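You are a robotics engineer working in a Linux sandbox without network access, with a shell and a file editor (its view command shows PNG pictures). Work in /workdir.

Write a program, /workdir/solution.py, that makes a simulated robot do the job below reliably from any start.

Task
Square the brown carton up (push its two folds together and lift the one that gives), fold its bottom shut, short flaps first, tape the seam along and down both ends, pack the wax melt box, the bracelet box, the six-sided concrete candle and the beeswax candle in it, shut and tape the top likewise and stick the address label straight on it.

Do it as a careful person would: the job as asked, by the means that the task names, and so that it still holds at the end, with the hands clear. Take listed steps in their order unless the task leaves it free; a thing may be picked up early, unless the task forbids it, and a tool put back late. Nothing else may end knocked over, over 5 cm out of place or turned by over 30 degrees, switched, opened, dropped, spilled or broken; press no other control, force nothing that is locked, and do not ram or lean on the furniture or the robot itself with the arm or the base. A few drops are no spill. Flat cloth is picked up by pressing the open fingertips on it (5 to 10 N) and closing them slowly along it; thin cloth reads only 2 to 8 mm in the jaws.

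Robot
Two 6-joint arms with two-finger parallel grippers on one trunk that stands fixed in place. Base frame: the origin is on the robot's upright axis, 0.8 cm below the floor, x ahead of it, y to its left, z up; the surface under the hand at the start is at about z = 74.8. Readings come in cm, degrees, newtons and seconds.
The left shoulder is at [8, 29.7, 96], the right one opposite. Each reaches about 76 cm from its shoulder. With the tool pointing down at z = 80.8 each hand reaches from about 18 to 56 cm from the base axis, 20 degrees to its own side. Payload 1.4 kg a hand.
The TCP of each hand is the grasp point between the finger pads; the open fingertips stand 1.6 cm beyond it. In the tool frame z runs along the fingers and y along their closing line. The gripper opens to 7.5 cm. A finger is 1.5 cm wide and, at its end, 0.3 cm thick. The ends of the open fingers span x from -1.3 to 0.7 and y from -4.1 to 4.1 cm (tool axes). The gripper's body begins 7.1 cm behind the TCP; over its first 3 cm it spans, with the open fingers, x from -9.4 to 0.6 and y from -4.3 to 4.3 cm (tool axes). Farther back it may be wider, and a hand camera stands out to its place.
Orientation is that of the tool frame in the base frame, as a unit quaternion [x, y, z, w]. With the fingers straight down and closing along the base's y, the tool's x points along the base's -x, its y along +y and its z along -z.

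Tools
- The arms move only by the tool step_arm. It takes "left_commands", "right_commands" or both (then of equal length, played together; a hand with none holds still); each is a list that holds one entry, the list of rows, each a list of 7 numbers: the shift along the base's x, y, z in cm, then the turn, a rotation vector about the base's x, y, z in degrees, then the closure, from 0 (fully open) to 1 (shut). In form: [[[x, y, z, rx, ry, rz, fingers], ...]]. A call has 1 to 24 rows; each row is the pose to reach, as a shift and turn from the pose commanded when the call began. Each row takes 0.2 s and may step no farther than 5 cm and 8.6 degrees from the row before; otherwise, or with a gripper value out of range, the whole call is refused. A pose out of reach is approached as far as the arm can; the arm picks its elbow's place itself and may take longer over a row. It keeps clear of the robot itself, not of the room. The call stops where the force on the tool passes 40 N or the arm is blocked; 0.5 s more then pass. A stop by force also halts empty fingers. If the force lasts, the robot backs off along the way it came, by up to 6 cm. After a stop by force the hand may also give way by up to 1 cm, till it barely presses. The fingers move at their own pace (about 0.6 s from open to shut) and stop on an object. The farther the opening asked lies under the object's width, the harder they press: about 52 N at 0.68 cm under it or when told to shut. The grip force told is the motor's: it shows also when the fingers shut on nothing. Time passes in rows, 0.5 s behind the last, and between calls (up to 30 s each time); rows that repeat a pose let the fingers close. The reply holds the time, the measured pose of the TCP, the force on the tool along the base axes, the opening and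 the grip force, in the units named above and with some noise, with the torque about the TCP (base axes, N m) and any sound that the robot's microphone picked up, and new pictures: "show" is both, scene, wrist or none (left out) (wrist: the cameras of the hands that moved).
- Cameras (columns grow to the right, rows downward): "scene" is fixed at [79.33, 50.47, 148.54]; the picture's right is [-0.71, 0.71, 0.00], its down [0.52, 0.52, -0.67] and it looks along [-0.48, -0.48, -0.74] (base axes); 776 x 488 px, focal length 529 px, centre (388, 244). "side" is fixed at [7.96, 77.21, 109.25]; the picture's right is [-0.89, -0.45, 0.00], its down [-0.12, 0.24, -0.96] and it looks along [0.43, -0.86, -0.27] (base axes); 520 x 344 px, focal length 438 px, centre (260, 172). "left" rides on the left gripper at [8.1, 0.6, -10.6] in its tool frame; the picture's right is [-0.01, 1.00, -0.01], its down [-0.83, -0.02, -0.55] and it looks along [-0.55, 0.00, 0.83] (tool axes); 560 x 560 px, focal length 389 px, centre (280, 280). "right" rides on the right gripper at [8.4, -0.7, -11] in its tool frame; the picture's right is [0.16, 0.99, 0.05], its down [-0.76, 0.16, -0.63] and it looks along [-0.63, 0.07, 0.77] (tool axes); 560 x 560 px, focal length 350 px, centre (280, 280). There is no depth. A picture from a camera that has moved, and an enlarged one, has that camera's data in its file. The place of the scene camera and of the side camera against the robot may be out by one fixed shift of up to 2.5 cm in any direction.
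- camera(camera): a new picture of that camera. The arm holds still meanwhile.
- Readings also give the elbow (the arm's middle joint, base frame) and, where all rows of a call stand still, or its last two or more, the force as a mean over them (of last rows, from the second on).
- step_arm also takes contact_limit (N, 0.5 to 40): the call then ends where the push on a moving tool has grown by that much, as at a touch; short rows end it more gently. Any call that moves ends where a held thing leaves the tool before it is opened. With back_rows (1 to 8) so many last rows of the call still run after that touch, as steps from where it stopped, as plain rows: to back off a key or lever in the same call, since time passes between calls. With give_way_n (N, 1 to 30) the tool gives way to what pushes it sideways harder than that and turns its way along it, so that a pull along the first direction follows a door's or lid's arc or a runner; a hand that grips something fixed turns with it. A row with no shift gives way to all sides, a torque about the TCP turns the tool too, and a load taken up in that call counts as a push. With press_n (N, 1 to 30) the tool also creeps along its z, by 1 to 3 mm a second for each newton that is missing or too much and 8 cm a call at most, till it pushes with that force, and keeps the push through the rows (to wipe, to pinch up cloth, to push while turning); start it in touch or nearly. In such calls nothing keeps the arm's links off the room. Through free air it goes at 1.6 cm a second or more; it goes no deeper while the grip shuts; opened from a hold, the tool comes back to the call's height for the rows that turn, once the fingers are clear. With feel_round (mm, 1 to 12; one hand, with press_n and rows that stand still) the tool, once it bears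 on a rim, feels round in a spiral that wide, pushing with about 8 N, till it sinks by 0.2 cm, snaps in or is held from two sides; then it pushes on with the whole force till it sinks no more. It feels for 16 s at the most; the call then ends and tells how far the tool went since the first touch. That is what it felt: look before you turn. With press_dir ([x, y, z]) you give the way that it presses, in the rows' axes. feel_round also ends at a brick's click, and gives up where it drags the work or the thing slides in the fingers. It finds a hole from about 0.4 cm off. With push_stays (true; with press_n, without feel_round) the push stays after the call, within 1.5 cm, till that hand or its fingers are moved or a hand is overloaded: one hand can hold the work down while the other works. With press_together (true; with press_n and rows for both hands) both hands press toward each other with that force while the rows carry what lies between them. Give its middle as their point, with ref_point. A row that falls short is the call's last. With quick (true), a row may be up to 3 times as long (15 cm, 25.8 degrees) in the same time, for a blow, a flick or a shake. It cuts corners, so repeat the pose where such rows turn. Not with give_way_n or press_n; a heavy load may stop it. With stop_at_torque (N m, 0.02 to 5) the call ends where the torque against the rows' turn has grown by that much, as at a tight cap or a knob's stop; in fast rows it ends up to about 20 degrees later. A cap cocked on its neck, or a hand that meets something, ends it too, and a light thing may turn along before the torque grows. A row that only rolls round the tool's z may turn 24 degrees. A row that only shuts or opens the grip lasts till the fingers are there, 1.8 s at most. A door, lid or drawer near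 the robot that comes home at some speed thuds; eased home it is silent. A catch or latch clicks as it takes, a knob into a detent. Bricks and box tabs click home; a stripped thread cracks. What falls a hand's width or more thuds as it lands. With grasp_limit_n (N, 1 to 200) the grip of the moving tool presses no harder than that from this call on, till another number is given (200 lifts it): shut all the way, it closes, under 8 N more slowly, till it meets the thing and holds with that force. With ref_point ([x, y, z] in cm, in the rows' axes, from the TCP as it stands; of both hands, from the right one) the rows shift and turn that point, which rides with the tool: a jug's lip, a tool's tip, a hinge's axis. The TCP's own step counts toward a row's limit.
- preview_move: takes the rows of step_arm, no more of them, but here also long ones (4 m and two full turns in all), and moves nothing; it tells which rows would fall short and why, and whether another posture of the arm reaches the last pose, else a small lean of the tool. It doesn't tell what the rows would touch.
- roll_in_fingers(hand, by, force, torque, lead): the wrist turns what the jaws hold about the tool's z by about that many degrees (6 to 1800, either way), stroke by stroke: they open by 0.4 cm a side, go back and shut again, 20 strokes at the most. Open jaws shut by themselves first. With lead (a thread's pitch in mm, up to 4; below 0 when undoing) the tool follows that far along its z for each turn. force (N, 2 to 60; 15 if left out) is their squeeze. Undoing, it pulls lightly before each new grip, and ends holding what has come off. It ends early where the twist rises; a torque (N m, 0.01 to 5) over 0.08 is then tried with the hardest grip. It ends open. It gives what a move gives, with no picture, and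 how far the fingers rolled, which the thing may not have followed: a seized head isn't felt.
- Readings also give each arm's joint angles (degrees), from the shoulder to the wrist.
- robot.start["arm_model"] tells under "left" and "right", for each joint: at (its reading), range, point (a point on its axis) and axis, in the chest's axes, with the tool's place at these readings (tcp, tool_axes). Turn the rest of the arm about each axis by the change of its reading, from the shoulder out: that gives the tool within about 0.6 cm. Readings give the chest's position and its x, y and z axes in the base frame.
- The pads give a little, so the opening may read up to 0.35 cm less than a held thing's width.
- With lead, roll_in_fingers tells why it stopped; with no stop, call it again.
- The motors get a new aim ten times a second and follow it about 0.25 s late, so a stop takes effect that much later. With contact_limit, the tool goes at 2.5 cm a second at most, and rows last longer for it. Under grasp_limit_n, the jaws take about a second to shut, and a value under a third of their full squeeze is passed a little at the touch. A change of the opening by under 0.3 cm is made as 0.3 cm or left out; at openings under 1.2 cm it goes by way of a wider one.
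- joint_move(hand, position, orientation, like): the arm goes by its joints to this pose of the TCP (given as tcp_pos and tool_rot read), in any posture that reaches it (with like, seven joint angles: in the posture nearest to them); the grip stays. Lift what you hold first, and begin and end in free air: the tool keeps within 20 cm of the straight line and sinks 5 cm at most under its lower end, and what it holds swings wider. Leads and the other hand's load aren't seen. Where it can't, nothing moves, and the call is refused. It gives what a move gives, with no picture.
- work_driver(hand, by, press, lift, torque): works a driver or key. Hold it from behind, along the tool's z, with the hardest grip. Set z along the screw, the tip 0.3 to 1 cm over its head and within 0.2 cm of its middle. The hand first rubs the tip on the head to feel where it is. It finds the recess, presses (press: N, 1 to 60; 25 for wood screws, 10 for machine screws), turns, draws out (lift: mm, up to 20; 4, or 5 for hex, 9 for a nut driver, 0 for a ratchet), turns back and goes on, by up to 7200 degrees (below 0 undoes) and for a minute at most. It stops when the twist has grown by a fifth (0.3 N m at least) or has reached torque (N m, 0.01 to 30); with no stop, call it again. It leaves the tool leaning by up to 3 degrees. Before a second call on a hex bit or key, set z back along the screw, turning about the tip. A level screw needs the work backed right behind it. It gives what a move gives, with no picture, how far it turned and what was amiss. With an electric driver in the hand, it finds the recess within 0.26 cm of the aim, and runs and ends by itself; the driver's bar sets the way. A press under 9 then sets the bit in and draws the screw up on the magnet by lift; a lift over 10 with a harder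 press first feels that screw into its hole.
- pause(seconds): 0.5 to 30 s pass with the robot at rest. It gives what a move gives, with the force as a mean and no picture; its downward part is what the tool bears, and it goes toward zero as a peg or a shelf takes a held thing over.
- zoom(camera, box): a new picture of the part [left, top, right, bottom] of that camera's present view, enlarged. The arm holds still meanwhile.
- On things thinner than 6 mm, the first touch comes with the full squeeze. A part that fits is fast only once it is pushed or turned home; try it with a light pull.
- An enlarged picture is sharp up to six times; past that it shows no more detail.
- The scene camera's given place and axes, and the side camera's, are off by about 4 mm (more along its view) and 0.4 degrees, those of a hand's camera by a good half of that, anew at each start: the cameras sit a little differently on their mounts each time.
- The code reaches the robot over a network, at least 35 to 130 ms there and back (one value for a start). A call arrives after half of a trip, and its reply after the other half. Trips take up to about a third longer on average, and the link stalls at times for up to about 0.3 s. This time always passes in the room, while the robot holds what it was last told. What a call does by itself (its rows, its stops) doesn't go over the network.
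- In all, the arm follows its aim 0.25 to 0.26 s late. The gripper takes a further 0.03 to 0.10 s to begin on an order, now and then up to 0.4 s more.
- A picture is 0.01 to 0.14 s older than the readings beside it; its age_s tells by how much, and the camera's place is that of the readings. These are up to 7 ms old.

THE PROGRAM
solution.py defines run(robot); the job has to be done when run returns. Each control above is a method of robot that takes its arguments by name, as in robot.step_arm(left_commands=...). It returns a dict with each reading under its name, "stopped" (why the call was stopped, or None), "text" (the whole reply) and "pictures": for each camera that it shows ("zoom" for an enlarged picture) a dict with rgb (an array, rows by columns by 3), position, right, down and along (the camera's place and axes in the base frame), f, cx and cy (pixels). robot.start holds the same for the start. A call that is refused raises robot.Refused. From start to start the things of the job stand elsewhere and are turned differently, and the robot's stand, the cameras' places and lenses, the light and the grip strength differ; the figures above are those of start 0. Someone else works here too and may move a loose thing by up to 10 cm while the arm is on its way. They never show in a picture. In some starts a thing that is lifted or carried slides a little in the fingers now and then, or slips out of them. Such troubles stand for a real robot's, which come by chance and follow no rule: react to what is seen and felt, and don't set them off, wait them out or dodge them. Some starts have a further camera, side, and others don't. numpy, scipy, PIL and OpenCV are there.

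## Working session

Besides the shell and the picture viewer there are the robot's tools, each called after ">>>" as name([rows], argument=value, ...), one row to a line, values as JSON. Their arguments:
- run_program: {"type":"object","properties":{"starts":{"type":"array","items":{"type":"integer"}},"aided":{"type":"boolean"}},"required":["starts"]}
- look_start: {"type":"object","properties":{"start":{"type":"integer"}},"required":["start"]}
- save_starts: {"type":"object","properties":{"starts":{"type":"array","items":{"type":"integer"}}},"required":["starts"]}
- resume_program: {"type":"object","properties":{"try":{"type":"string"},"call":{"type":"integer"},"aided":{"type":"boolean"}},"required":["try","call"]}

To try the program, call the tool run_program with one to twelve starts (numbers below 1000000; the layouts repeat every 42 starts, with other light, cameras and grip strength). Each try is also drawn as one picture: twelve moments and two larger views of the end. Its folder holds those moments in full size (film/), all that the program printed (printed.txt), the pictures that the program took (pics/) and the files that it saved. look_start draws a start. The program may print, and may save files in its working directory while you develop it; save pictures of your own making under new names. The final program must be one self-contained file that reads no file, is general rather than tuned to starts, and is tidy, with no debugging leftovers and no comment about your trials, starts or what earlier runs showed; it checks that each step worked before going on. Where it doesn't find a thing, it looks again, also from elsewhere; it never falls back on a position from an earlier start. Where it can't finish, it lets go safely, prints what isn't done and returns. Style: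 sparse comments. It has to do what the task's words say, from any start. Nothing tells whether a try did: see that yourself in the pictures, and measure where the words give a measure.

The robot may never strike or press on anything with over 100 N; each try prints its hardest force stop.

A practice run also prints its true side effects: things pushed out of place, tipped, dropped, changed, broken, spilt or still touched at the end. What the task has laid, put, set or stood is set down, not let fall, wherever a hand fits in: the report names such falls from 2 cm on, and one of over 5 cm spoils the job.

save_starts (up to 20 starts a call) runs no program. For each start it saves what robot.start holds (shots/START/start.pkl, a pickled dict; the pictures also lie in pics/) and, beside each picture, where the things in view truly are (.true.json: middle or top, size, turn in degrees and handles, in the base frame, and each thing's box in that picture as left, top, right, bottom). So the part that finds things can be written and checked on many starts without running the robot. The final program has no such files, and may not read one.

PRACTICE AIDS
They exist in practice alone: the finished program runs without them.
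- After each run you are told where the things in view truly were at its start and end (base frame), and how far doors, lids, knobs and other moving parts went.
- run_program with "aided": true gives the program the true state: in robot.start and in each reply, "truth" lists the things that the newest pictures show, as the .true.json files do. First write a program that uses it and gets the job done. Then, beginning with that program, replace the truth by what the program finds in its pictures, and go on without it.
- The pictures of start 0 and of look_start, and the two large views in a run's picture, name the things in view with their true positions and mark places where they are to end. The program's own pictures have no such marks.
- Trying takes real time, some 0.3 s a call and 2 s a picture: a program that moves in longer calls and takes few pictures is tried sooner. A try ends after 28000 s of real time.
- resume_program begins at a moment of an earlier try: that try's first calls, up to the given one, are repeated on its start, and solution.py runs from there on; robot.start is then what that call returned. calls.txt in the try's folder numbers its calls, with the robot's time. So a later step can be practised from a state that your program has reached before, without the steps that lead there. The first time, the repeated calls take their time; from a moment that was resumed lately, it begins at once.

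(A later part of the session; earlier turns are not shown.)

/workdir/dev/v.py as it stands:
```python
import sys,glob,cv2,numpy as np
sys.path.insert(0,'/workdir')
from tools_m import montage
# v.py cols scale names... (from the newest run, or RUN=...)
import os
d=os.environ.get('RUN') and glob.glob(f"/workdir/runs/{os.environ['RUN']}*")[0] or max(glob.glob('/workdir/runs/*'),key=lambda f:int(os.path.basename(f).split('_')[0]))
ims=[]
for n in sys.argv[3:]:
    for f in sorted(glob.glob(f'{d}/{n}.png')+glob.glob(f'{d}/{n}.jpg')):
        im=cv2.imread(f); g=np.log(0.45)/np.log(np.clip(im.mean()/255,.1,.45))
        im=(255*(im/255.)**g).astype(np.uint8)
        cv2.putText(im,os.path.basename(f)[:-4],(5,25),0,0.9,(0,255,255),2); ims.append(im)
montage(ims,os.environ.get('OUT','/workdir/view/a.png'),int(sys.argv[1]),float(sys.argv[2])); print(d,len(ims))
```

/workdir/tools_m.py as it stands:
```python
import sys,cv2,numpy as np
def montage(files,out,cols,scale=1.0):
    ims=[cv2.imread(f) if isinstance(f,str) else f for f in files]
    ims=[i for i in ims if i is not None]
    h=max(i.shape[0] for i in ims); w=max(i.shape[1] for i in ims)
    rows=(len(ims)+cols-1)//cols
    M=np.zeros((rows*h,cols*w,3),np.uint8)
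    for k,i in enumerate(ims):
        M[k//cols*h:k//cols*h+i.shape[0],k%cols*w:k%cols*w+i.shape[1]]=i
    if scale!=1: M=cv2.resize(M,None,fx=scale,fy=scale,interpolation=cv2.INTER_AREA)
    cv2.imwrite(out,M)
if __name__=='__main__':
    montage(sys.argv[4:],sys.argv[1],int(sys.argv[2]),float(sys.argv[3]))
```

View /tmp/o.png

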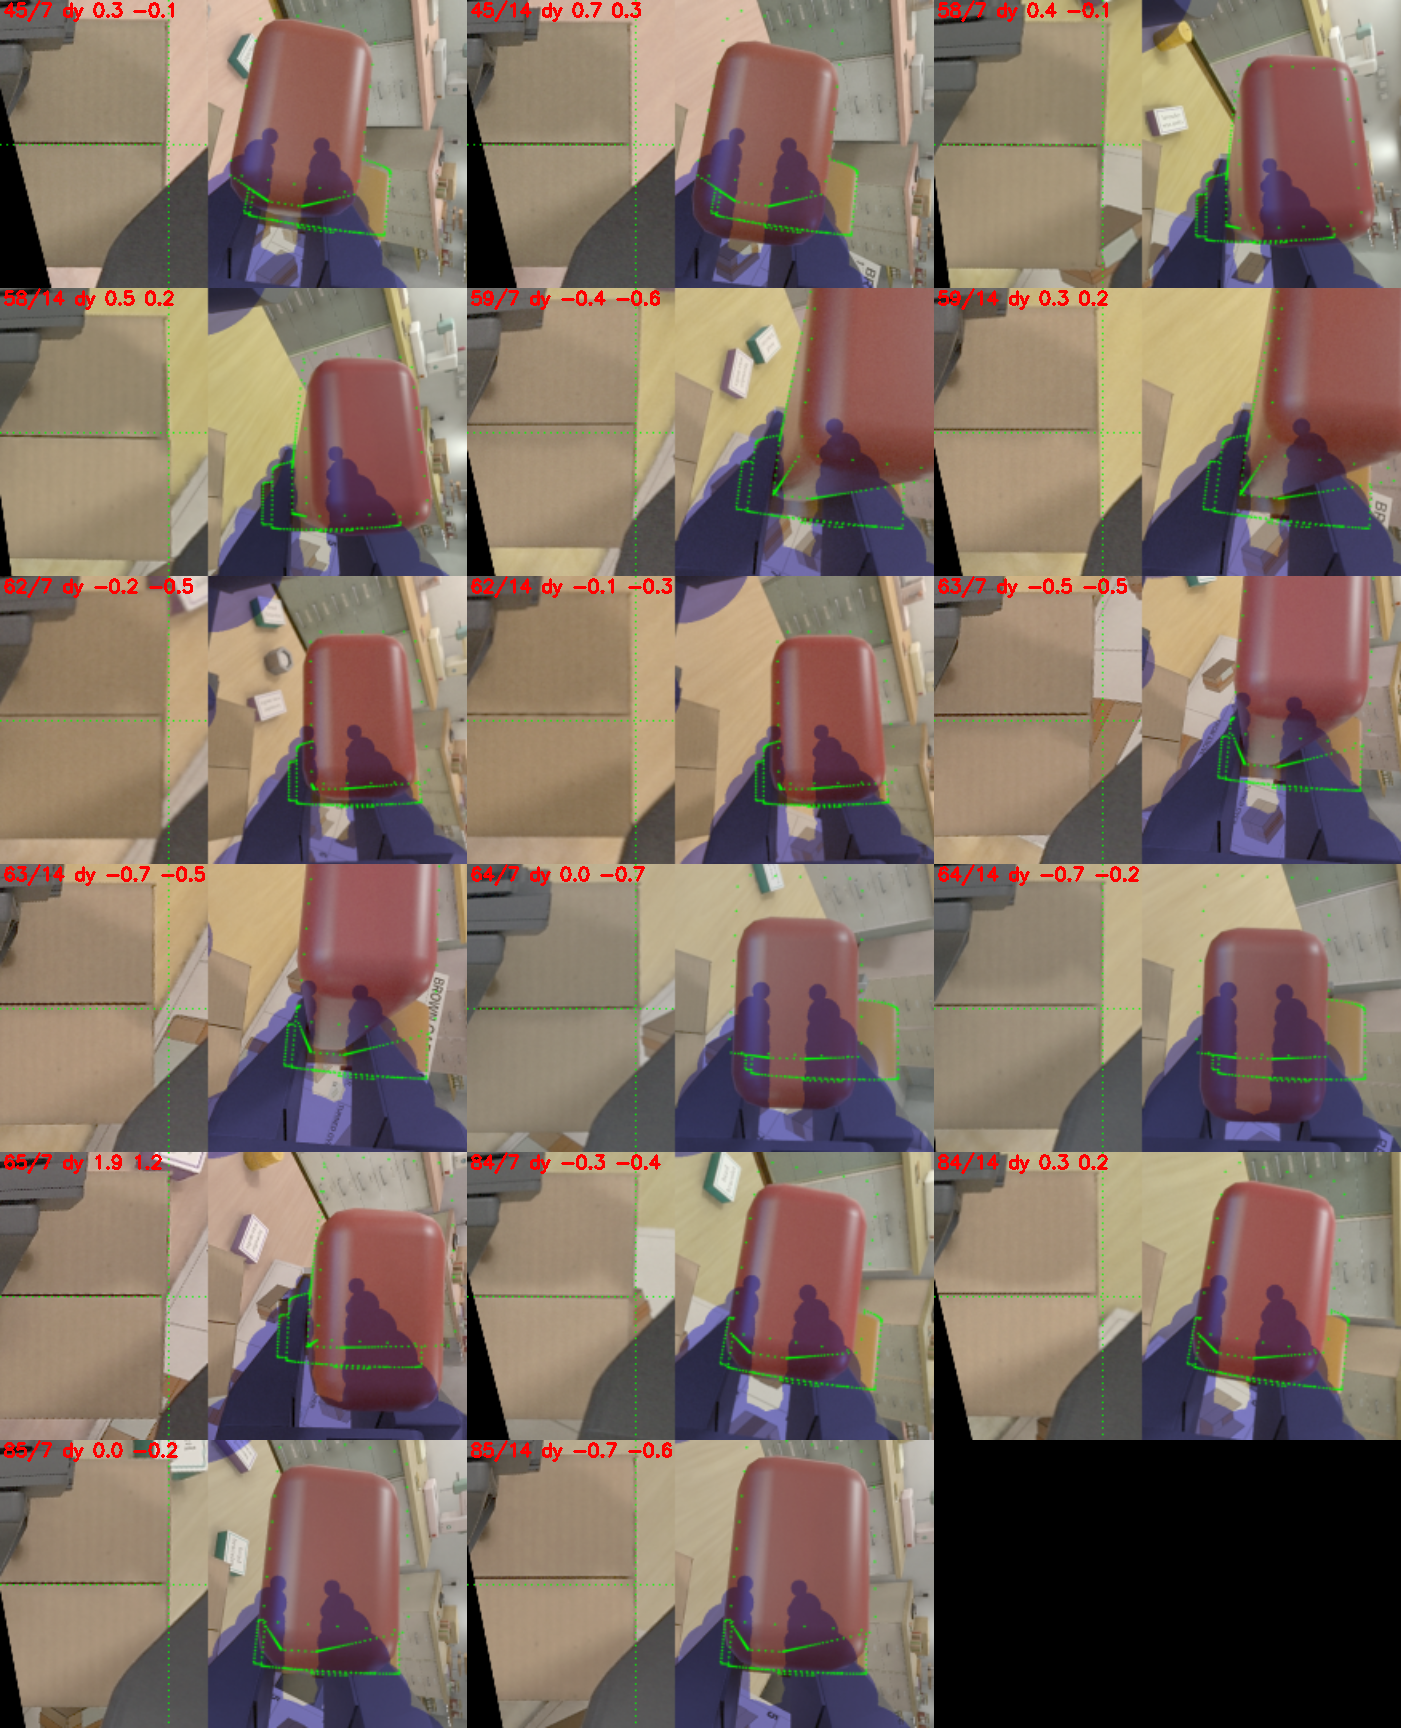

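```bash
cd /workdir && ls src dev && wc -l src/*.py && cat /tmp/v.py
```

```text
dev:
b.sh
base0.py
e1.py
e10.py
e11.py
e12.py
e13.py
e14.py
e15.py
e16.py
e17.py
e18.py
e19.py
e2.py
e20.py
e21.py
e22.py
e3.py
e4.py
e5.py
e6.py
e7.py
e8.py
e9.py
ed.py
f.sh
flap.py
geo.py
gunhand.py
h.py
kin.py
l.sh
lab.py
lay.py
lg.py
m1.py
m2.py
mk.sh
ortho.py
p1.py
p2.py
p3.py
roll.py
s.sh
s2.sh
slide.py
t.sh
t1.py
t2.py
t3.py
t4.py
t5.py
t6.py
t7.py
t8.py
tabs.py
v.py
vlib.py
x1.py
x_fric.py

src:
a_geo.py
b_vis.py
c_models.py
d_rig.py
e_survey.py
f_goods.py
g_carton.py
h_tape.py
i_pack.py
y_run.py
   148 src/a_geo.py
   273 src/b_vis.py
   101 src/c_models.py
   325 src/d_rig.py
   249 src/e_survey.py
   235 src/f_goods.py
   468 src/g_carton.py
   217 src/h_tape.py
   239 src/i_pack.py
   102 src/y_run.py
  2357 total
exec(open('/workdir/dev/vlib.py').read())
import re
out=[];LG=[]
def log(*a): LG.append(a)
Rig.masks=lambda s,r=None:[]
for d in sorted(glob.glob('/workdir/runs/08[01]_start*')):
    text=open(d+'/log.txt').read().splitlines()
    for step in (7,14):
        f=glob.glob(f'{d}/ck_{step}_*')
        if not f: continue
        n=int(os.path.basename(f[0]).split('_')[2])
        j,(v,)=views_at(d,step,[n-2])
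        rows=np.array([[float(a) for a in re.findall(r'-?\d+\.?\d*',l.split('roller')[1])] for l in text if ' roller ' in l and n<int(l.split()[0])<n+34])
        x=j.carton.x; top=rim_height(x)+BOARD
        s=seam_offset(v,x,top,5,9.5); ls=LG[-1]
        g=grasp_on(j.gun,j.gun.tilt,0); j.handle_rise(v,g); t=LG[-1][2]
        by=lambda g: PAD+(ROLLER-g.point)@g.R
        old=((j.right.point(by(j.gun.grasp))-j.right.point(by(g)))@spin(x[3]))[1]
        R=j.right.pose()[1]@g.R.T
        out.append(crop(v,placed([HANDLE_END+t-g.point],j.right.point(PAD),R),200,20,d[-2:]+'/%d'%step))
        nt=[int(l.split()[0]) for l in text if ' take:' in l and int(l.split()[0])<n][-1]
        j.right.read([r for r in records(d) if r[0]==nt][0][3]); S=spin(j.gun.x[3]); pt=(j.right.point(PAD)-j.gun.x[:3])@S-g.point; w=turn_of(S.T@j.right.pose()[1]@g.R.T)
        print(d[-11:].replace('_start','#'),step,'seam',*ls[1:],'handle',*LG[-1][1:],'grasp',pt.round(1),w.round(1),'dy(nom) %.1f %.1f'%(rows[0,5]-rows[0,1]+old,rows[12,5]-rows[12,1]+old),'res %.1f'%(rows[12,5]-rows[12,1]+old+s))
while len(out)%7: out.append(0*out[0])
cv2.imwrite('/tmp/o.png',np.vstack([np.hstack(out[i:i+7]) for i in range(0,len(out),7)]))
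```

```bash
cd /workdir && cat src/h_tape.py
```

```text
# ---------------------------------------------------------------- taping and turning over

END = LONG / 2 + BOARD + ROLLER_RADIUS
# Roller along the seam and above the top, the gun's pitch, push outward and downward, the gun's yaw.
TAPE_START = ((END + 2.5, 3, 37), (END + 2.5, -1.2, 45, 0, 0, -8), (END + 1.8, -4.8, 55, 0, 0, -14))
TAPE_FAR_END = ((END + .5, -5, 58, -7, 0, -15), (END + .4, -3.2, 57, -7, 0, -13), (END + .3, -1.5, 55, -7, 0, -9))
TAPE_FAR_EDGE = ((END, .1, 52, -7, -1, -6), (END - .4, 1.1, 49, -6, 0, -3), (END - 1.8, 1.4, 46, -4.5, 3))
TAPE_TOP = tuple((x, ROLLER_RADIUS - .3, pitch, -pull, 6) for x, pitch, pull in (
    (8.6, 45, 3.5), (8.6, 45, 1), (5.5, 44, 4.5), (2, 43, 4.5), (-2, 40, 4.5), (-5.5, 35, 4.5), (-9, 31, 4.5), (-9, 31, 1)))
TAPE_NEAR_EDGE = ((-10.3, .9, 30, -3, 4), (-END, .6, 30, -2, 1), (-END - .1, -.4, 30))
TAPE_NEAR_END = ((-END + .3, -.8, 30, 6, 1), (-END + .3, -2.6, 29, 7.5, 2), (-END + .3, -4.5, 28, 7.5, 3))
TAPE_CUT = ((-END + .6, -4.5, 40, 7.5, 2), (-END + .8, -4.5, 50, 7, 2), (-END + .4, -4.5, 58, 6, 3))
TAPE_OFF = ((-15.5, -5, 52),)
PIVOT = vec(-3.5, 0, 1.6 - TALL / 2)


def roll_tape(grasp, top, stages):
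    """Aims for the gun's roller on the lengthwise carton."""
    def aim(x, z, pitch, outward=0, down=0, yaw=0):
        G = spin(yaw) @ turn(pitch * Y) @ turn(90 * X)
        return Aim(vec(x, 0, top + z), G @ grasp.R, None, vec(outward, 0, -down), PAD + (ROLLER - grasp.point) @ grasp.R)

    return [aim(*stage) for stage in stages]


def seam_offset(view, site, top, start, end):
    """How far to the left of the site's middle the dark line between the long flaps shows, or 0 if it doesn't."""
    across = np.arange(-2.5, 2.51, .05)
    pixels = view.project(np.stack(np.meshgrid(np.arange(start, end, .1), across, top), -1)[:, :, 0] @ spin(site[3]).T + site[:3])
    light = np.median(np.log(view.rgb[view.index(pixels)].sum(-1) + 30.), axis=1)
    dip = np.convolve(np.minimum(light[:-14], light[14:]) - light[7:-7], np.ones(3) / 3, 'same')
    log('seam', across[7 + dip.argmax()].round(2), dip.max().round(2), np.sort(dip[abs(np.arange(len(dip)) - dip.argmax()) > 6])[-1].round(2))
    return across[7 + dip.argmax()] * (dip.max() > .03)


class Taper(Folder):
    def taping_site(self, rim):
        sites = self.sites(np.arange(42, 54), np.arange(-7, 4), range(18, 40, 3))
        counter = span_short_flaps(rim, 0, 1.5, 0) if rim < TALL + 2 else back_wall(rim, 2.5)
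        stages = TAPE_START + TAPE_NEAR_EDGE + TAPE_NEAR_END + TAPE_OFF
        aims = {self.left: [push_left_flap(rim, -2, .5), counter, push_left_flap(rim, 5.6, 0, 0, 25)],
                self.right: [pinch_right_flap(rim), push_right_flap(rim, .4, 4.8), hold_right_flap(rim, -4, 1),
                             *roll_tape(grasp_on(self.gun, self.gun.tilt, 0), rim, stages)]}
        cost = norm((sites - vec(47, -2, self.level, 28)) / vec(10, 10, 1, 20), axis=1)
        return self.choose_site(sites, cost, .85 * FOOTPRINT, aims, [self.gun])

    def handle_rise(self, view, grasp):
        """How far above its place in the grasp the end of the gun's handle shows in the hand's view."""
        R = self.right.pose()[1] @ grasp.R.T

        def model(x):
            return placed([HANDLE_END + x - grasp.point], self.right.point(PAD), R)

        guesses = np.stack(grid((-.5, .3), [0], np.arange(-1, 2.6, .5)), -1)
        found = best_fit(model, guesses, (.5, .3, 1), [view], window=.25, slack=0)
        log('handle', round(found.evidence, 2), found.x.round(2))
        return found.x[2] if found.evidence > .4 else np.nan

    def take_gun(self):
        gun, site = self.gun, self.carton.x
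        self.sounds = []
        grasp, = self.pick(gun, lambda: [grasp_on(gun, gun.tilt, 0)])
        self.go(self.right, site, roll_tape(grasp, rim_height(site) + BOARD, TAPE_START)[0], .7)
        gun.grasp = self.in_hand(gun, grasp)

    def run_tape(self):
        """Up the far end, along the seam and down the near end, while the left hand holds the carton."""
        rig, gun, grasp, left, right = self.rig, self.gun, self.gun.grasp, self.left, self.right
        site, rim = self.carton.x, rim_height(self.carton.x)
        hold, track = partial(push_left_flap, rim + .1), site[:4].copy()

        def roll(stages, face=ZERO, speed=.6):
            """Keeps to the seam, and takes the face that the roller presses on to be where it is felt."""
            rig.heard = ''
            for aim in roll_tape(grasp, rim + BOARD, stages):
                self.play(track, {right: [aim]}, speed, swing=3)
                S = spin(site[3])
                off = (right.point(aim.by) - site[:3]) @ S - aim.point
                shift = (track - site[:4])[:3] @ S * (1 - face) + .8 * off * face - .6 * off * Y
                track[:3] = site[:3] + S @ np.clip(shift, -1.2, 1.2)
                log('roller', *roller_state(self, grasp), shift.round(1))
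            return rig.heard

        roll(TAPE_START, speed=1)
        self.play(self.seat, {left: [hold(-2.4, -.5, 18, ahead=2, roll=28)]})
        self.sounds.append(roll(TAPE_FAR_END, X))
        track[:3] -= .6 * toward(site[3] + 90)
        roll(TAPE_FAR_EDGE)
        roll(TAPE_TOP[:2], Z)
        self.play(self.seat, {left: [hold(-2.4, .6, 2, roll=28), hold(-1, 1.5, roll=28)]}, 1.5)
        self.play(site, {left: [hold(5.6, 1.5, 0, 60, -1), hold(5.6, 0, 12, 60, -1)]}, 1.5)
        self.sounds.append(roll(TAPE_TOP[2:], Z))
        self.play(site, {left: [hold(5.6, 1.5, 0, 60, -1), hold(5.6, 1.5, 0, 25, 0), hold(5.6, -.3, 15, 25, 0)]})
        roll(TAPE_NEAR_EDGE)
        self.sounds.append(roll(TAPE_NEAR_END, X).partition('snap')[0])
        roll(TAPE_CUT)
        roll(TAPE_OFF, speed=1.5)
        self.play(site, {left: [hold(5.6, 2, 0, 25, 0), hold(13, 6, 0, 25, 0)]}, 2)
        self.put(gun, gun.x[:4], grasp)
        log('sounds', self.sounds)

    def tape_has_run(self):
        return sum('rip' in heard and 'snap' not in heard for heard in self.sounds) == 3

    def seam_is_covered(self):
        carton, self.taped = self.carton, True
        carton.x[LEFT_FLAP:FAR_FLAP + 1] = 90
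        top = rim_height(carton.x) + BOARD
        strip = partial(upright, [cuboid(-LONG / 2 - BOARD, LONG / 2 + BOARD, -2.4, 2.4, top, top + .01)])
        with suppress(Failed):
            views = self.watch(*self.rig.arms)
            found = fit(strip, carton.x[:4], (1, 1, 0, 3), views)
            log('strip', found.evidence, (found.x[:3] - carton.x[:3]) @ spin(carton.x[3]), found.x[3] - carton.x[3])
            if found.evidence > .35 and norm(found.x[:3] - carton.x[:3]) < 1.8:
                return True
        self.taped = False
        return False

    def tape(self):
        if not self.tape_has_run():
            self.run_tape()
        if not self.tape_has_run():
            raise Failed('the tape did not run off in one piece')
        if not self.seam_is_covered():
            raise Failed('the tape does not cover the seam')

    def prepare_to_tape_again(self):
        if not (self.sounds and self.seam_is_covered()):
            self.watch(*self.rig.arms)
            self.fold_long_flaps()
        elif self.tape_has_run():
            return
        else:
            self.seat = self.carton.x
            self.go(self.left, self.seat, push_left_flap(rim_height(self.seat), -2.4, 2, roll=28))
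        self.take_gun()

    def put_gun_back(self):
        """As near to where it lay at first as the carton allows."""
        def distance(sites):
            return norm(wrap(sites - self.gun_home) / vec(3, 3, 1, 20), axis=-1)

        self.rig.stand_by(self.left)
        if distance(self.gun.x[:4]) > 1:
            sites = self.gun_home + np.stack(grid(range(-12, 13), range(-20, 5), [0], range(-30, 31, 10)), -1)
            room = self.room_for(self.gun, sites, dots(self.neighbours(self.gun)) * (X + Y))
            self.shift(self.gun, sites, np.sqrt(distance(sites)) + 3 * lack(room, 1.5))
        self.rig.stand_by(self.right)

    def side_grip(self, arm, stages):
        """The closed fingers against a long wall. Only their very ends have grip, so they lean but little."""
        azimuth, dip, roll = grid(range(-44, 45, 4), range(0, 25, 4), range(0, 360, 20))
        z = toward(azimuth - 90 * arm.side) * cos(dip)[:, None] - np.outer(sin(dip), Z)
        R = frame(z, np.cross(z, Z)) @ spin(roll)

        def aims(R):
            return [seen_from_base(site, Aim(vec(x, arm.side * (SHORT / 2 + BOARD + out), height),
                                             turn(arm.side * twist * Y) @ R, 1, -arm.side * push * Y))
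                    for site, x, height, twist, out, push in stages]

        lean = norm(arm.side * R[:, 1, :2] + (.05, 0), axis=1)
        best, flaw = self.rig.choose({arm: postures(arm, np.zeros(4), aims(R))}, 15 * np.maximum(lean, .12) ** 2, 2,
                                     opening=0, shape=self.obstacles(self.carton), alone=True)
        log('side', flaw, azimuth[best], dip[best], arm.side * R[best, 1], margin(postures(arm, np.zeros(4), aims(R[best]))).min().round())
        return aims(R[best])

    def carry_by_walls(self, place, legs):
        """Between both hands' fingertips, through legs of stages: site, place along it, height and twist."""
        carton, arms, squeeze = self.carton, self.rig.arms, (8, 11, 6, 13)[self.rig.attempt]
        first, last = (carton.x[:4].copy(), place[0], place[2], 0), legs[-1][-1]
        legs = [[(*first, 1.5, 0), (*first, 0, 0), (*first, 0, squeeze)],
                *([(*stage, 0, squeeze) for stage in leg] for leg in legs), [(*last, 0, 0), (*last, 3.5, 0)]]
        paths, slacks = {arm: self.side_grip(arm, sum(legs, [(*first, 3.5, 0)])) for arm in arms}, []
        for arm in arms:
            self.go(arm, np.zeros(4), paths[arm].pop(0))

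        def snug(aim):
            return aim._replace(point=aim.point + aim.force / squeeze * sum(slacks[:1]) / 2)

        for leg in legs:
            if slacks and slacks[-1] > slacks[0] + .8:
                raise Failed('the carton has slipped from the fingertips')
            self.play(np.zeros(4), {arm: [snug(path.pop(0)) for _ in leg] for arm, path in paths.items()}, .7, rest=3)
            slacks.append(SHORT + 2 * BOARD - norm(self.left.point() - self.right.point()))
            log('slack', slacks[-1].round(2))
        carton.x[:4] = last[0]

    def swing_over(self):
        """Lifts the carton near its open end; twisting the hands against each other lets it swing round."""
        carton, goal = self.carton, vec(43, 0, self.level, 4)
        if carton.x[4] < 0:
            raise Failed('the carton has rolled the wrong way')
        goal[0] += max(0, 1.5 - self.inset(upright([FOOTPRINT], goal)[0]).min())
        if norm((carton.x[:4] - goal) / vec(5, 4, 9, 7)) > 1:
            middle = tumbled(ZERO, carton.x[4])
            self.carry_by_walls(middle, [[(site, 0, middle[2], 0) for site in np.linspace(carton.x[:4], goal, 4)[1:]]])
        self.carry_by_walls(tumbled(PIVOT, carton.x[4]), [
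            [(goal, PIVOT[0], 20, twist) for twist in (0, *(10, -10) * 4, 0)],
            [(goal, *place, 0) for place in ((-8.5, 19.5), (-8.5, 18), (-4, 16.8), (1, 15.3))],
            [(goal, *place, 0) for place in ((4, 13), (4.5, 8.9))]])
        carton.x[4] = 180

    def watch_tumbling(self):
        self.watch_angle(0, self.carton.x[4:], (-90, 0, 90, 180))

    def turn_over(self):
        carton = self.carton
        if carton.model is standing_carton:
            carton.model, carton.x, self.taped = tumbling_carton, np.r_[carton.x[:4], 0], False
        if carton.x[4] != 180:
            self.swing_over()
            self.watch_tumbling()
        if carton.x[4] != 180:
            raise Failed('the carton does not swing over')
        carton.model, carton.x = standing_carton, np.r_[carton.x[:4], 90, 0, 0, 0, 0, 90]
```

```bash
cd /workdir && cat src/c_models.py && cat src/f_goods.py
```

```text
# ---------------------------------------------------------------- the things

LONG, SHORT, TALL, FLAP, BOARD = 21., 15., 10.6, 7.5, .35
FLAT = 2.1
TABLE_DEPTH, TABLE_WIDTH = 69.5, 119.5
ROLLER, ROLLER_RADIUS = vec(14.15, -5.05, 0), 1.2


def carton_panels(corner, upper, lower):
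    """The carton about its middle; flap angles go round from the +y wall, counter-clockwise."""
    skew = toward(corner) * SHORT / 2
    ring = vec(LONG / 2 * X + skew, -LONG / 2 * X + skew, -LONG / 2 * X - skew, LONG / 2 * X - skew)
    shape = []
    for k in range(4):
        start, run = ring[k], ring[(k + 1) % 4] - ring[k]
        along = unit(run)
        inward = np.cross(Z, along)
        rim = TALL / 2 - BOARD * (k % 2)
        shape.append(block(start - rim * Z, run, 2 * rim * Z, -BOARD * inward))
        for up, angle in ((Z, upper[k]), (-Z, lower[k])):
            out, normal = up * cos(angle) + inward * sin(angle), up * sin(angle) - inward * cos(angle)
            shape.append(block(start + rim * up + .25 * along, run - .5 * along, FLAP * out, BOARD * normal))
    return shape


def upright(shape, x):
    """Every model starts with the parameters x, y, z and yaw."""
    return placed(shape, x[:3], spin(x[3]))


def attitude(x):
    return Rotation.from_euler('ZYX', x[3:6], degrees=True).as_matrix()


def rigid(parts, x):
    """Goes on with pitch, roll and scale."""
    return placed(parts, x[:3], attitude(x) * x[6])


def lying_carton(x):
    """By the wall that it lies on, heading from the left fold to the right one, and its corner angle."""
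    middle = BOARD * Z + SHORT / 2 * vec(cos(x[4]), 0, sin(x[4]))
    return upright(placed(carton_panels(x[4], [0] * 4, [0] * 4), middle, turn(90 * X)), x)


def rim_height(x):
    return TALL + FLAP * cos(x[9]) + BOARD * sin(x[9])


def standing_carton(x):
    """Goes on with the corner angle, the four upper flaps and the lower ones."""
    return upright(carton_panels(x[4], x[5:9], [x[9]] * 4), x[:4] + vec(0, 0, rim_height(x) - TALL / 2, 0))


def tumbled(points, pitch):
    """Points about the middle of the walls, when the carton has rolled by the pitch from standing bottom up."""
    return points @ turn(-pitch * Y) + np.interp(abs(pitch), (0, 90, 180), (TALL / 2 + FLAP, LONG / 2 + BOARD, TALL / 2 + BOARD)) * Z


def tumbling_carton(x):
    return upright([tumbled(solid, x[4]) for solid in carton_panels(90, [90] * 4, [0] * 4)], x)


def label_shape(x):
    return upright([cuboid(-5.7, 5.7, -3.8, 3.8, -.03, 0), cuboid(4.25, 5.7, -3.8, 3.8, 0, .01)], x)


def feeder_shape(x):
    return upright([cuboid(-2.4, 8.3, -5.87, 5.87, -7.4, -.25)], x) + label_shape(x)


def table_shape(x):
    return upright([cuboid(0, TABLE_DEPTH, -TABLE_WIDTH / 2, TABLE_WIDTH / 2, -.05, 0)], x)


def furniture_shape(x):
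    """The table, and the room that the instruction card at its back may take."""
    return upright([cuboid(0, TABLE_DEPTH, -TABLE_WIDTH / 2, TABLE_WIDTH / 2, -20, 0),
                    prism(vec([45, -40, 0], [68, -40, 0], [68, -40, 29], [58, -40, 29]), 80 * Y)], x)


def box_parts(length, width, height):
    a, b = length / 2, width / 2
    return [cuboid(-a, a, -b, b, 0, height), cuboid(-.88 * a, .88 * a, -.82 * b, .82 * b, height, height + .01)]


def hex_parts(length, width, height):
    return [column(0, 0, length / 2, 0, height, 6), column(0, 0, .415 * width, height, height + .01, 6)]


def pillar_parts(_, width, height):
    return [column(0, 0, width / 2, 0, height, 16)]


GUN_PARTS = [column(3.7, .87, 5.36, -2.45, 2.35, 24), column(3.7, .87, 3.68, 2.4, 2.45, 20),
             column(3.7, .87, 1.5, 2.7, 2.75, 10), column(*ROLLER[:2], ROLLER_RADIUS, -2.4, 2.5, 10),
             cuboid(-15.1, -2.3, -2.9, -.92, -1.58, 1.25)]
HANDLE_END = prism(vec([vec(-14.95, -1.9 + .55 * np.sign(cos(a)), 1.05 * np.sign(sin(a))) + .45 * vec(0, cos(a), sin(a))
                        for a in np.add.outer(range(0, 360, 90), (1, 45, 89)).flat]), .01 * X)


# ---------------------------------------------------------------- handling

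PAD = vec(-.3, 0, 1)
Aim = namedtuple('Aim', 'point R grip force by', defaults=(None, ZERO, TIP))


def closure(opening):
    return float(np.clip(1 - opening / 7.5, 0, 1))


def seen_from_base(site, aim):
    """An aim that is given at a site (x, y, z and yaw), or at many sites."""
    S = spin(site[..., 3])
    return aim._replace(point=site[..., :3] + dot(S, aim.point[..., None, :]), R=S @ aim.R, force=S @ aim.force)


def postures(arm, sites, aims):
    aims = [seen_from_base(sites, aim) for aim in aims]
    return np.stack([arm.joints(aim.point, aim.R, aim.by) for aim in aims], -2)


def above(aim, height, back=0.):
    return aim._replace(point=aim.point + height * Z - back * aim.R[..., 2], force=ZERO)


def grasp_on(item, tilt, roll, cant=0., along=0.):
    cant, along = (vec(value)[..., None] * toward(roll) for value in (cant, along))
    return Aim(item.hold + along, turn(cant) @ leaning(tilt, roll, roll), by=PAD)


def one_of(aims, index):
    return aims._replace(point=aims.point[index], R=aims.R[index])


def rolled(grasp, angle):
    return grasp._replace(point=grasp.point @ turn(-angle * X), R=turn(angle * X) @ grasp.R)


def dots(shape):
    """Points round the solids' ends."""
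    return np.vstack([np.linspace(solid, np.roll(solid, 1, 1), 5).reshape(-1, 3) for solid in shape])


class Handler(Bench):
    """Picks things up and sets them down."""

    def orders(self, arm, site, aims):
        orders = [arm.to(*seen_from_base(site, aim)) for aim in aims]
        self.rig.make_way(arm, orders)
        return orders

    def go(self, arm, site, aim, pace=1.):
        self.rig.travel(arm, *self.orders(arm, site, [aim]), pace)

    def play(self, site, paths, speed=1., **options):
        self.rig.move({arm: self.orders(arm, site, aims) for arm, aims in paths.items()}, speed, **options)

    def settle(self, arm, site, aim, tolerance=.2):
        """Makes up for the arm's lag, and returns the site as it then has to be ordered."""
        wanted, site = seen_from_base(site, aim).point, site[:4].copy()
        for _ in range(3):
            lag = wanted - arm.point(aim.by)
            if norm(lag) < tolerance:
                break
            site[:3] += .8 * np.clip(lag, -1, 1)
            self.play(site, {arm: [aim]})
        return site

    def take(self, arm, thing, widths, force, weight=0.):
        opened = arm.order.grip
        self.rig.grip(arm, 1, force)
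        if not widths[0] < arm.width < widths[1]:
            self.rig.grip(arm, opened)
            raise Failed(f'the {thing.name} is not in the fingers')
        arm.carry(thing.shape, weight)
        thing.held = arm

    def release(self, thing, site, opening):
        arm, thing.held, thing.upset = thing.held, None, False
        thing.x[:4] = site[:4]
        arm.let_go()
        self.rig.grip(arm, closure(opening))

    def arm_for(self, item):
        return self.left if item.side > 0 else self.right

    def pick(self, item, plan):
        """Lifts the item by the grasp that the plan returns first."""
        arm, planned = self.arm_for(item), None
        for _ in range(8):
            views = self.find(arm, item)
            hidden = planned is not None and norm(item.x[:2] - planned[:2]) < .7
            chosen, planned = plan(), item.x
            if chosen is None:
                planned = None
                continue
            grasp = chosen[0]
            self.go(arm, item.x, above(grasp, 5.5)._replace(grip=closure(max(item.span + 2, 5))))
            views.append(self.rig.view(arm))
            if hidden or self.recognise(item, views[-1:]) and norm(item.x[:2] - planned[:2]) < 1:
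                self.recognise(item, views)
                self.play(item.x, {arm: [above(grasp, 3.5), grasp]}, contact_limit=22)
                self.take(arm, item, item.span + vec(-.7, .6), item.squeeze, item.weight)
                item.grasp = grasp
                self.play(item.x, {arm: [above(grasp, 6)]}, 1.5)
                return chosen
        raise Failed(f'the {item.name} could not be picked up')

    def in_hand(self, item, grasp):
        """The grasp as the hand's camera shows it, since things slide in the fingers."""
        arm = item.held
        views = [self.rig.view(arm)] + ([self.rig.scene(arm.point(), 20)] if item is self.gun else [])
        R = arm.pose()[1] @ grasp.R.T
        origin = arm.point(PAD) - R @ grasp.point
        sliding = frame(Z, grasp.R[:, 1])

        def model(x):
            return placed(item.model(np.r_[np.zeros(5), item.x[5:]]), *(R @ part for part in slid(x)))

        def slid(x):
            S = turn(sliding @ x[3:])
            return origin @ R + sliding @ x[:3] + grasp.point - S @ grasp.point, S

        guesses = [vec(0, 0, 0, 0, pitch, 0) for pitch in (0, -12, 12)]
        found = best_fit(model, guesses, (.6, .15, .6, 1, 5, 1), views, window=.7, slack=.3)
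        log('inhand', item.name, round(found.evidence, 2), found.x.round(1), miss(item, np.r_[R @ slid(found.x)[0], 0, 0, 0, item.x[6]]))
        if found.evidence < .4:
            return grasp
        shift, S = slid(found.x)
        return grasp._replace(point=(grasp.point + origin @ R - shift) @ S, R=S.T @ grasp.R)

    def put(self, item, site, grasp):
        arm = item.held
        self.go(arm, site, above(grasp, 5), .7)
        grasp = self.in_hand(item, grasp)
        self.play(site, {arm: [above(grasp, .1)]})
        self.release(item, site, max(item.span + 2, 5))
        self.play(site, {arm: [above(grasp, 5.5)]}, 2)

    def room_for(self, item, sites, zone):
        """The gap between the item, at each of the sites, and those points of the zone that are low enough."""
        low = zone[zone[:, 2] < self.level + item.height + 1, :2]
        centres = seen_from_base(sites[..., None, :], Aim(item.discs, np.eye(3))).point[..., :2]
        return (KDTree(low).query(centres)[0] - item.discs[:, 2]).min(-1)

    def awkward(self, item, sites):
        """How hard it is to take the item from the sites in the grasp that the work with it needs."""
        roll = np.arange(0, 360, max(item.period, 60))
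        flaws = lack(margin(postures(self.arm_for(item), sites, [grasp_on(item, item.tilt, r) for r in roll])), 15)
        return np.minimum(flaws.min(-1), 3 + 9 * (item is self.gun)) + np.minimum(flaws, 3).mean(-1) / 5

    def card_behind(self, item):
        """The instruction card's room, cut back as far as the item shows it to be free."""
        ahead = toward(self.table[3])
        return placed(self.fixed[1:], max(0, ((corners(item.shape) - self.table[:3]) @ ahead).max() - 41) * ahead, np.eye(3))

    def neighbours(self, item):
        return self.screens(item, self.carton) if self.carton.model is lying_carton else self.screens(item)

    def plan_shift(self, item, sites, price, lying=0):
        """A grasp, the grasp as it sets the item down (upright if it can), and its pose at the best of the sites."""
        arm, others = self.arm_for(item), self.neighbours(item)
        centres = seen_from_base(sites[:, None], Aim(item.discs, np.eye(3))).point
        price = (price + 2 * lack(self.room_for(item, sites, dots(others) * (X + Y)), 5)
                 + 4 * lack((self.inset(centres) - item.discs[:, 2]).min(1), 2))
        handy = np.argsort(price + self.rig.random.uniform(0, .8, len(price)))[:400]
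        roll, tilt, cant = grid(range(0, 360, item.period), range(max(-15, item.tilt - 33), 56, 5),
                                (-10, 0, 10) if item.period == 180 else [0])
        if item.x[5]:
            roll, tilt, cant = grid((-90, 90), range(-135, 136, 5), [0])
            others += self.fixed[:1]
        up = rolled(grasp_on(item, tilt, roll, cant), item.x[5])
        q = postures(arm, item.x, [up, above(up, 6)])
        cost = ((tilt - item.tilt + lying * sin(roll)) / 50) ** 2 + abs(cant) / 10
        easy = np.argsort(cost + lack(margin(q).min(1), 10) + lack(self.rig.gap(arm, q, 7, others).min(1), 1))[:12]
        k, g = (values.astype(int) for values in grid(handy, easy))
        down = rolled(grasp_on(item, tilt[g], roll[g]), lying)
        q = np.concatenate([q[g], postures(arm, sites[k], [down, above(down, 5.5)])], 1)
        cost = cost[g] + price[k] + norm(q[:, 0] - q[:, 2], axis=1) / 300
        best, flaw = self.rig.choose({arm: q}, cost, 1, opening=7, shape=others + self.card_behind(item))
        log('shift', item.name, sites[k[best]], 'flaw %.1f price %.1f' % (flaw, price[k[best]]), margin(q[best]).round(), tilt[g[best]], cant[g[best]])
        if flaw > 2.5 and item.x[5] > lying:
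            radial = abs(sin(sites[:, 3] - heading(sites[:, :3] - shoulder(1))))
            return self.plan_shift(item, sites + vec(0, 0, item.width / 2, 0), price + 3 * radial, 90)
        if flaw > 2.5 and item is not self.gun and not lying:
            return self.coax(item, sites[handy[0]])
        return one_of(up, g[best]), one_of(down, best), np.r_[sites[k[best]], 0, lying, item.x[6]]

    def shift(self, item, sites, price):
        _, item.grasp, item.x = self.pick(item, lambda: self.plan_shift(item, sites, price))
        self.put(item, item.x, item.grasp)

    def set_aside(self, item, zone):
        """Moves the item to a handy place outside the zone."""
        sites = np.stack(grid(range(22, 68, 2), item.side * np.arange(10, 70, 2), [self.level + item.foot], range(0, 360, 15)), -1)
        self.shift(item, sites, 2 * lack(self.room_for(item, sites, zone), 3) + self.awkward(item, sites) / 2)

    def work_zone(self):
        points = np.stack(grid(range(28, 65), range(-20, 19), [self.level]), -1)
        return points[norm(points - self.on_table(46, -1), 3, axis=1) < 18]

    def restage(self, good):
        good.restaged = True
        self.set_aside(good, np.vstack([self.work_zone(), dots(self.carton.shape) * (X + Y)]))

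    def coax(self, good, site):
        """Draws a good that can't be gripped where it lies toward the site with a fingertip."""
        arm, length, width = self.left, good.length, good.width
        toward_site = unit((site - good.x[:4])[:3])
        for other in self.goods:
            in_the_way = norm((good.x[:3] + 4 * toward_site - other.x[:3])[:2]) < (length + other.length) / 2 + 1
            if other is not good and in_the_way and other.packed is None and not other.restaged:
                return self.restage(other)
        way, offset, tilt, direction, roll = grid(range(0, 360, min(good.period, 90)), (-.25, 0, .25), range(0, 61, 10),
                                                  range(-60, 61, 20), range(-90, 91, 30))
        outward, behind = (heading(line) - good.x[3] for line in (good.x[:3] - shoulder(1), -toward_site))
        ends = (way % 180 == 0) & (good.period > 60)
        if good.period <= 60:
            way = way + 90
        side = toward(way + 90) * (offset * np.where(ends, width, length))[:, None]
        touch = toward(way) * np.where(ends, length, width)[:, None] / 2 + side + 1.3 * Z
        R = leaning(tilt, outward + direction, outward + direction + roll)
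        aims = [Aim(touch + toward(way) * out + up * Z, R, 1) for out, up in ((3.2, 4), (3.2, 0), (-2.5, 0), (-1.5, 5))]
        turning = (good.period > 60) * ~ends * offset * np.sign(sin(2 * outward))
        cost = 4 * (1 - cos(way - behind)) + (tilt / 60) ** 2 + (roll / 90) ** 2 + abs(offset) - 4 * turning
        best, flaw = self.rig.choose({arm: postures(arm, good.x, aims)}, cost, 1, opening=0,
                                     shape=self.neighbours(good) + self.fixed[:1] + self.card_behind(good))
        log('coax', flaw, way[best], offset[best], tilt[best], direction[best], roll[best], outward)
        if flaw > 3:
            raise Failed(f'the {good.name} is out of reach')
        aims = [one_of(aim, best) for aim in aims]
        self.go(arm, good.x, aims[0])
        self.play(good.x, {arm: aims[1:]}, .7)
```

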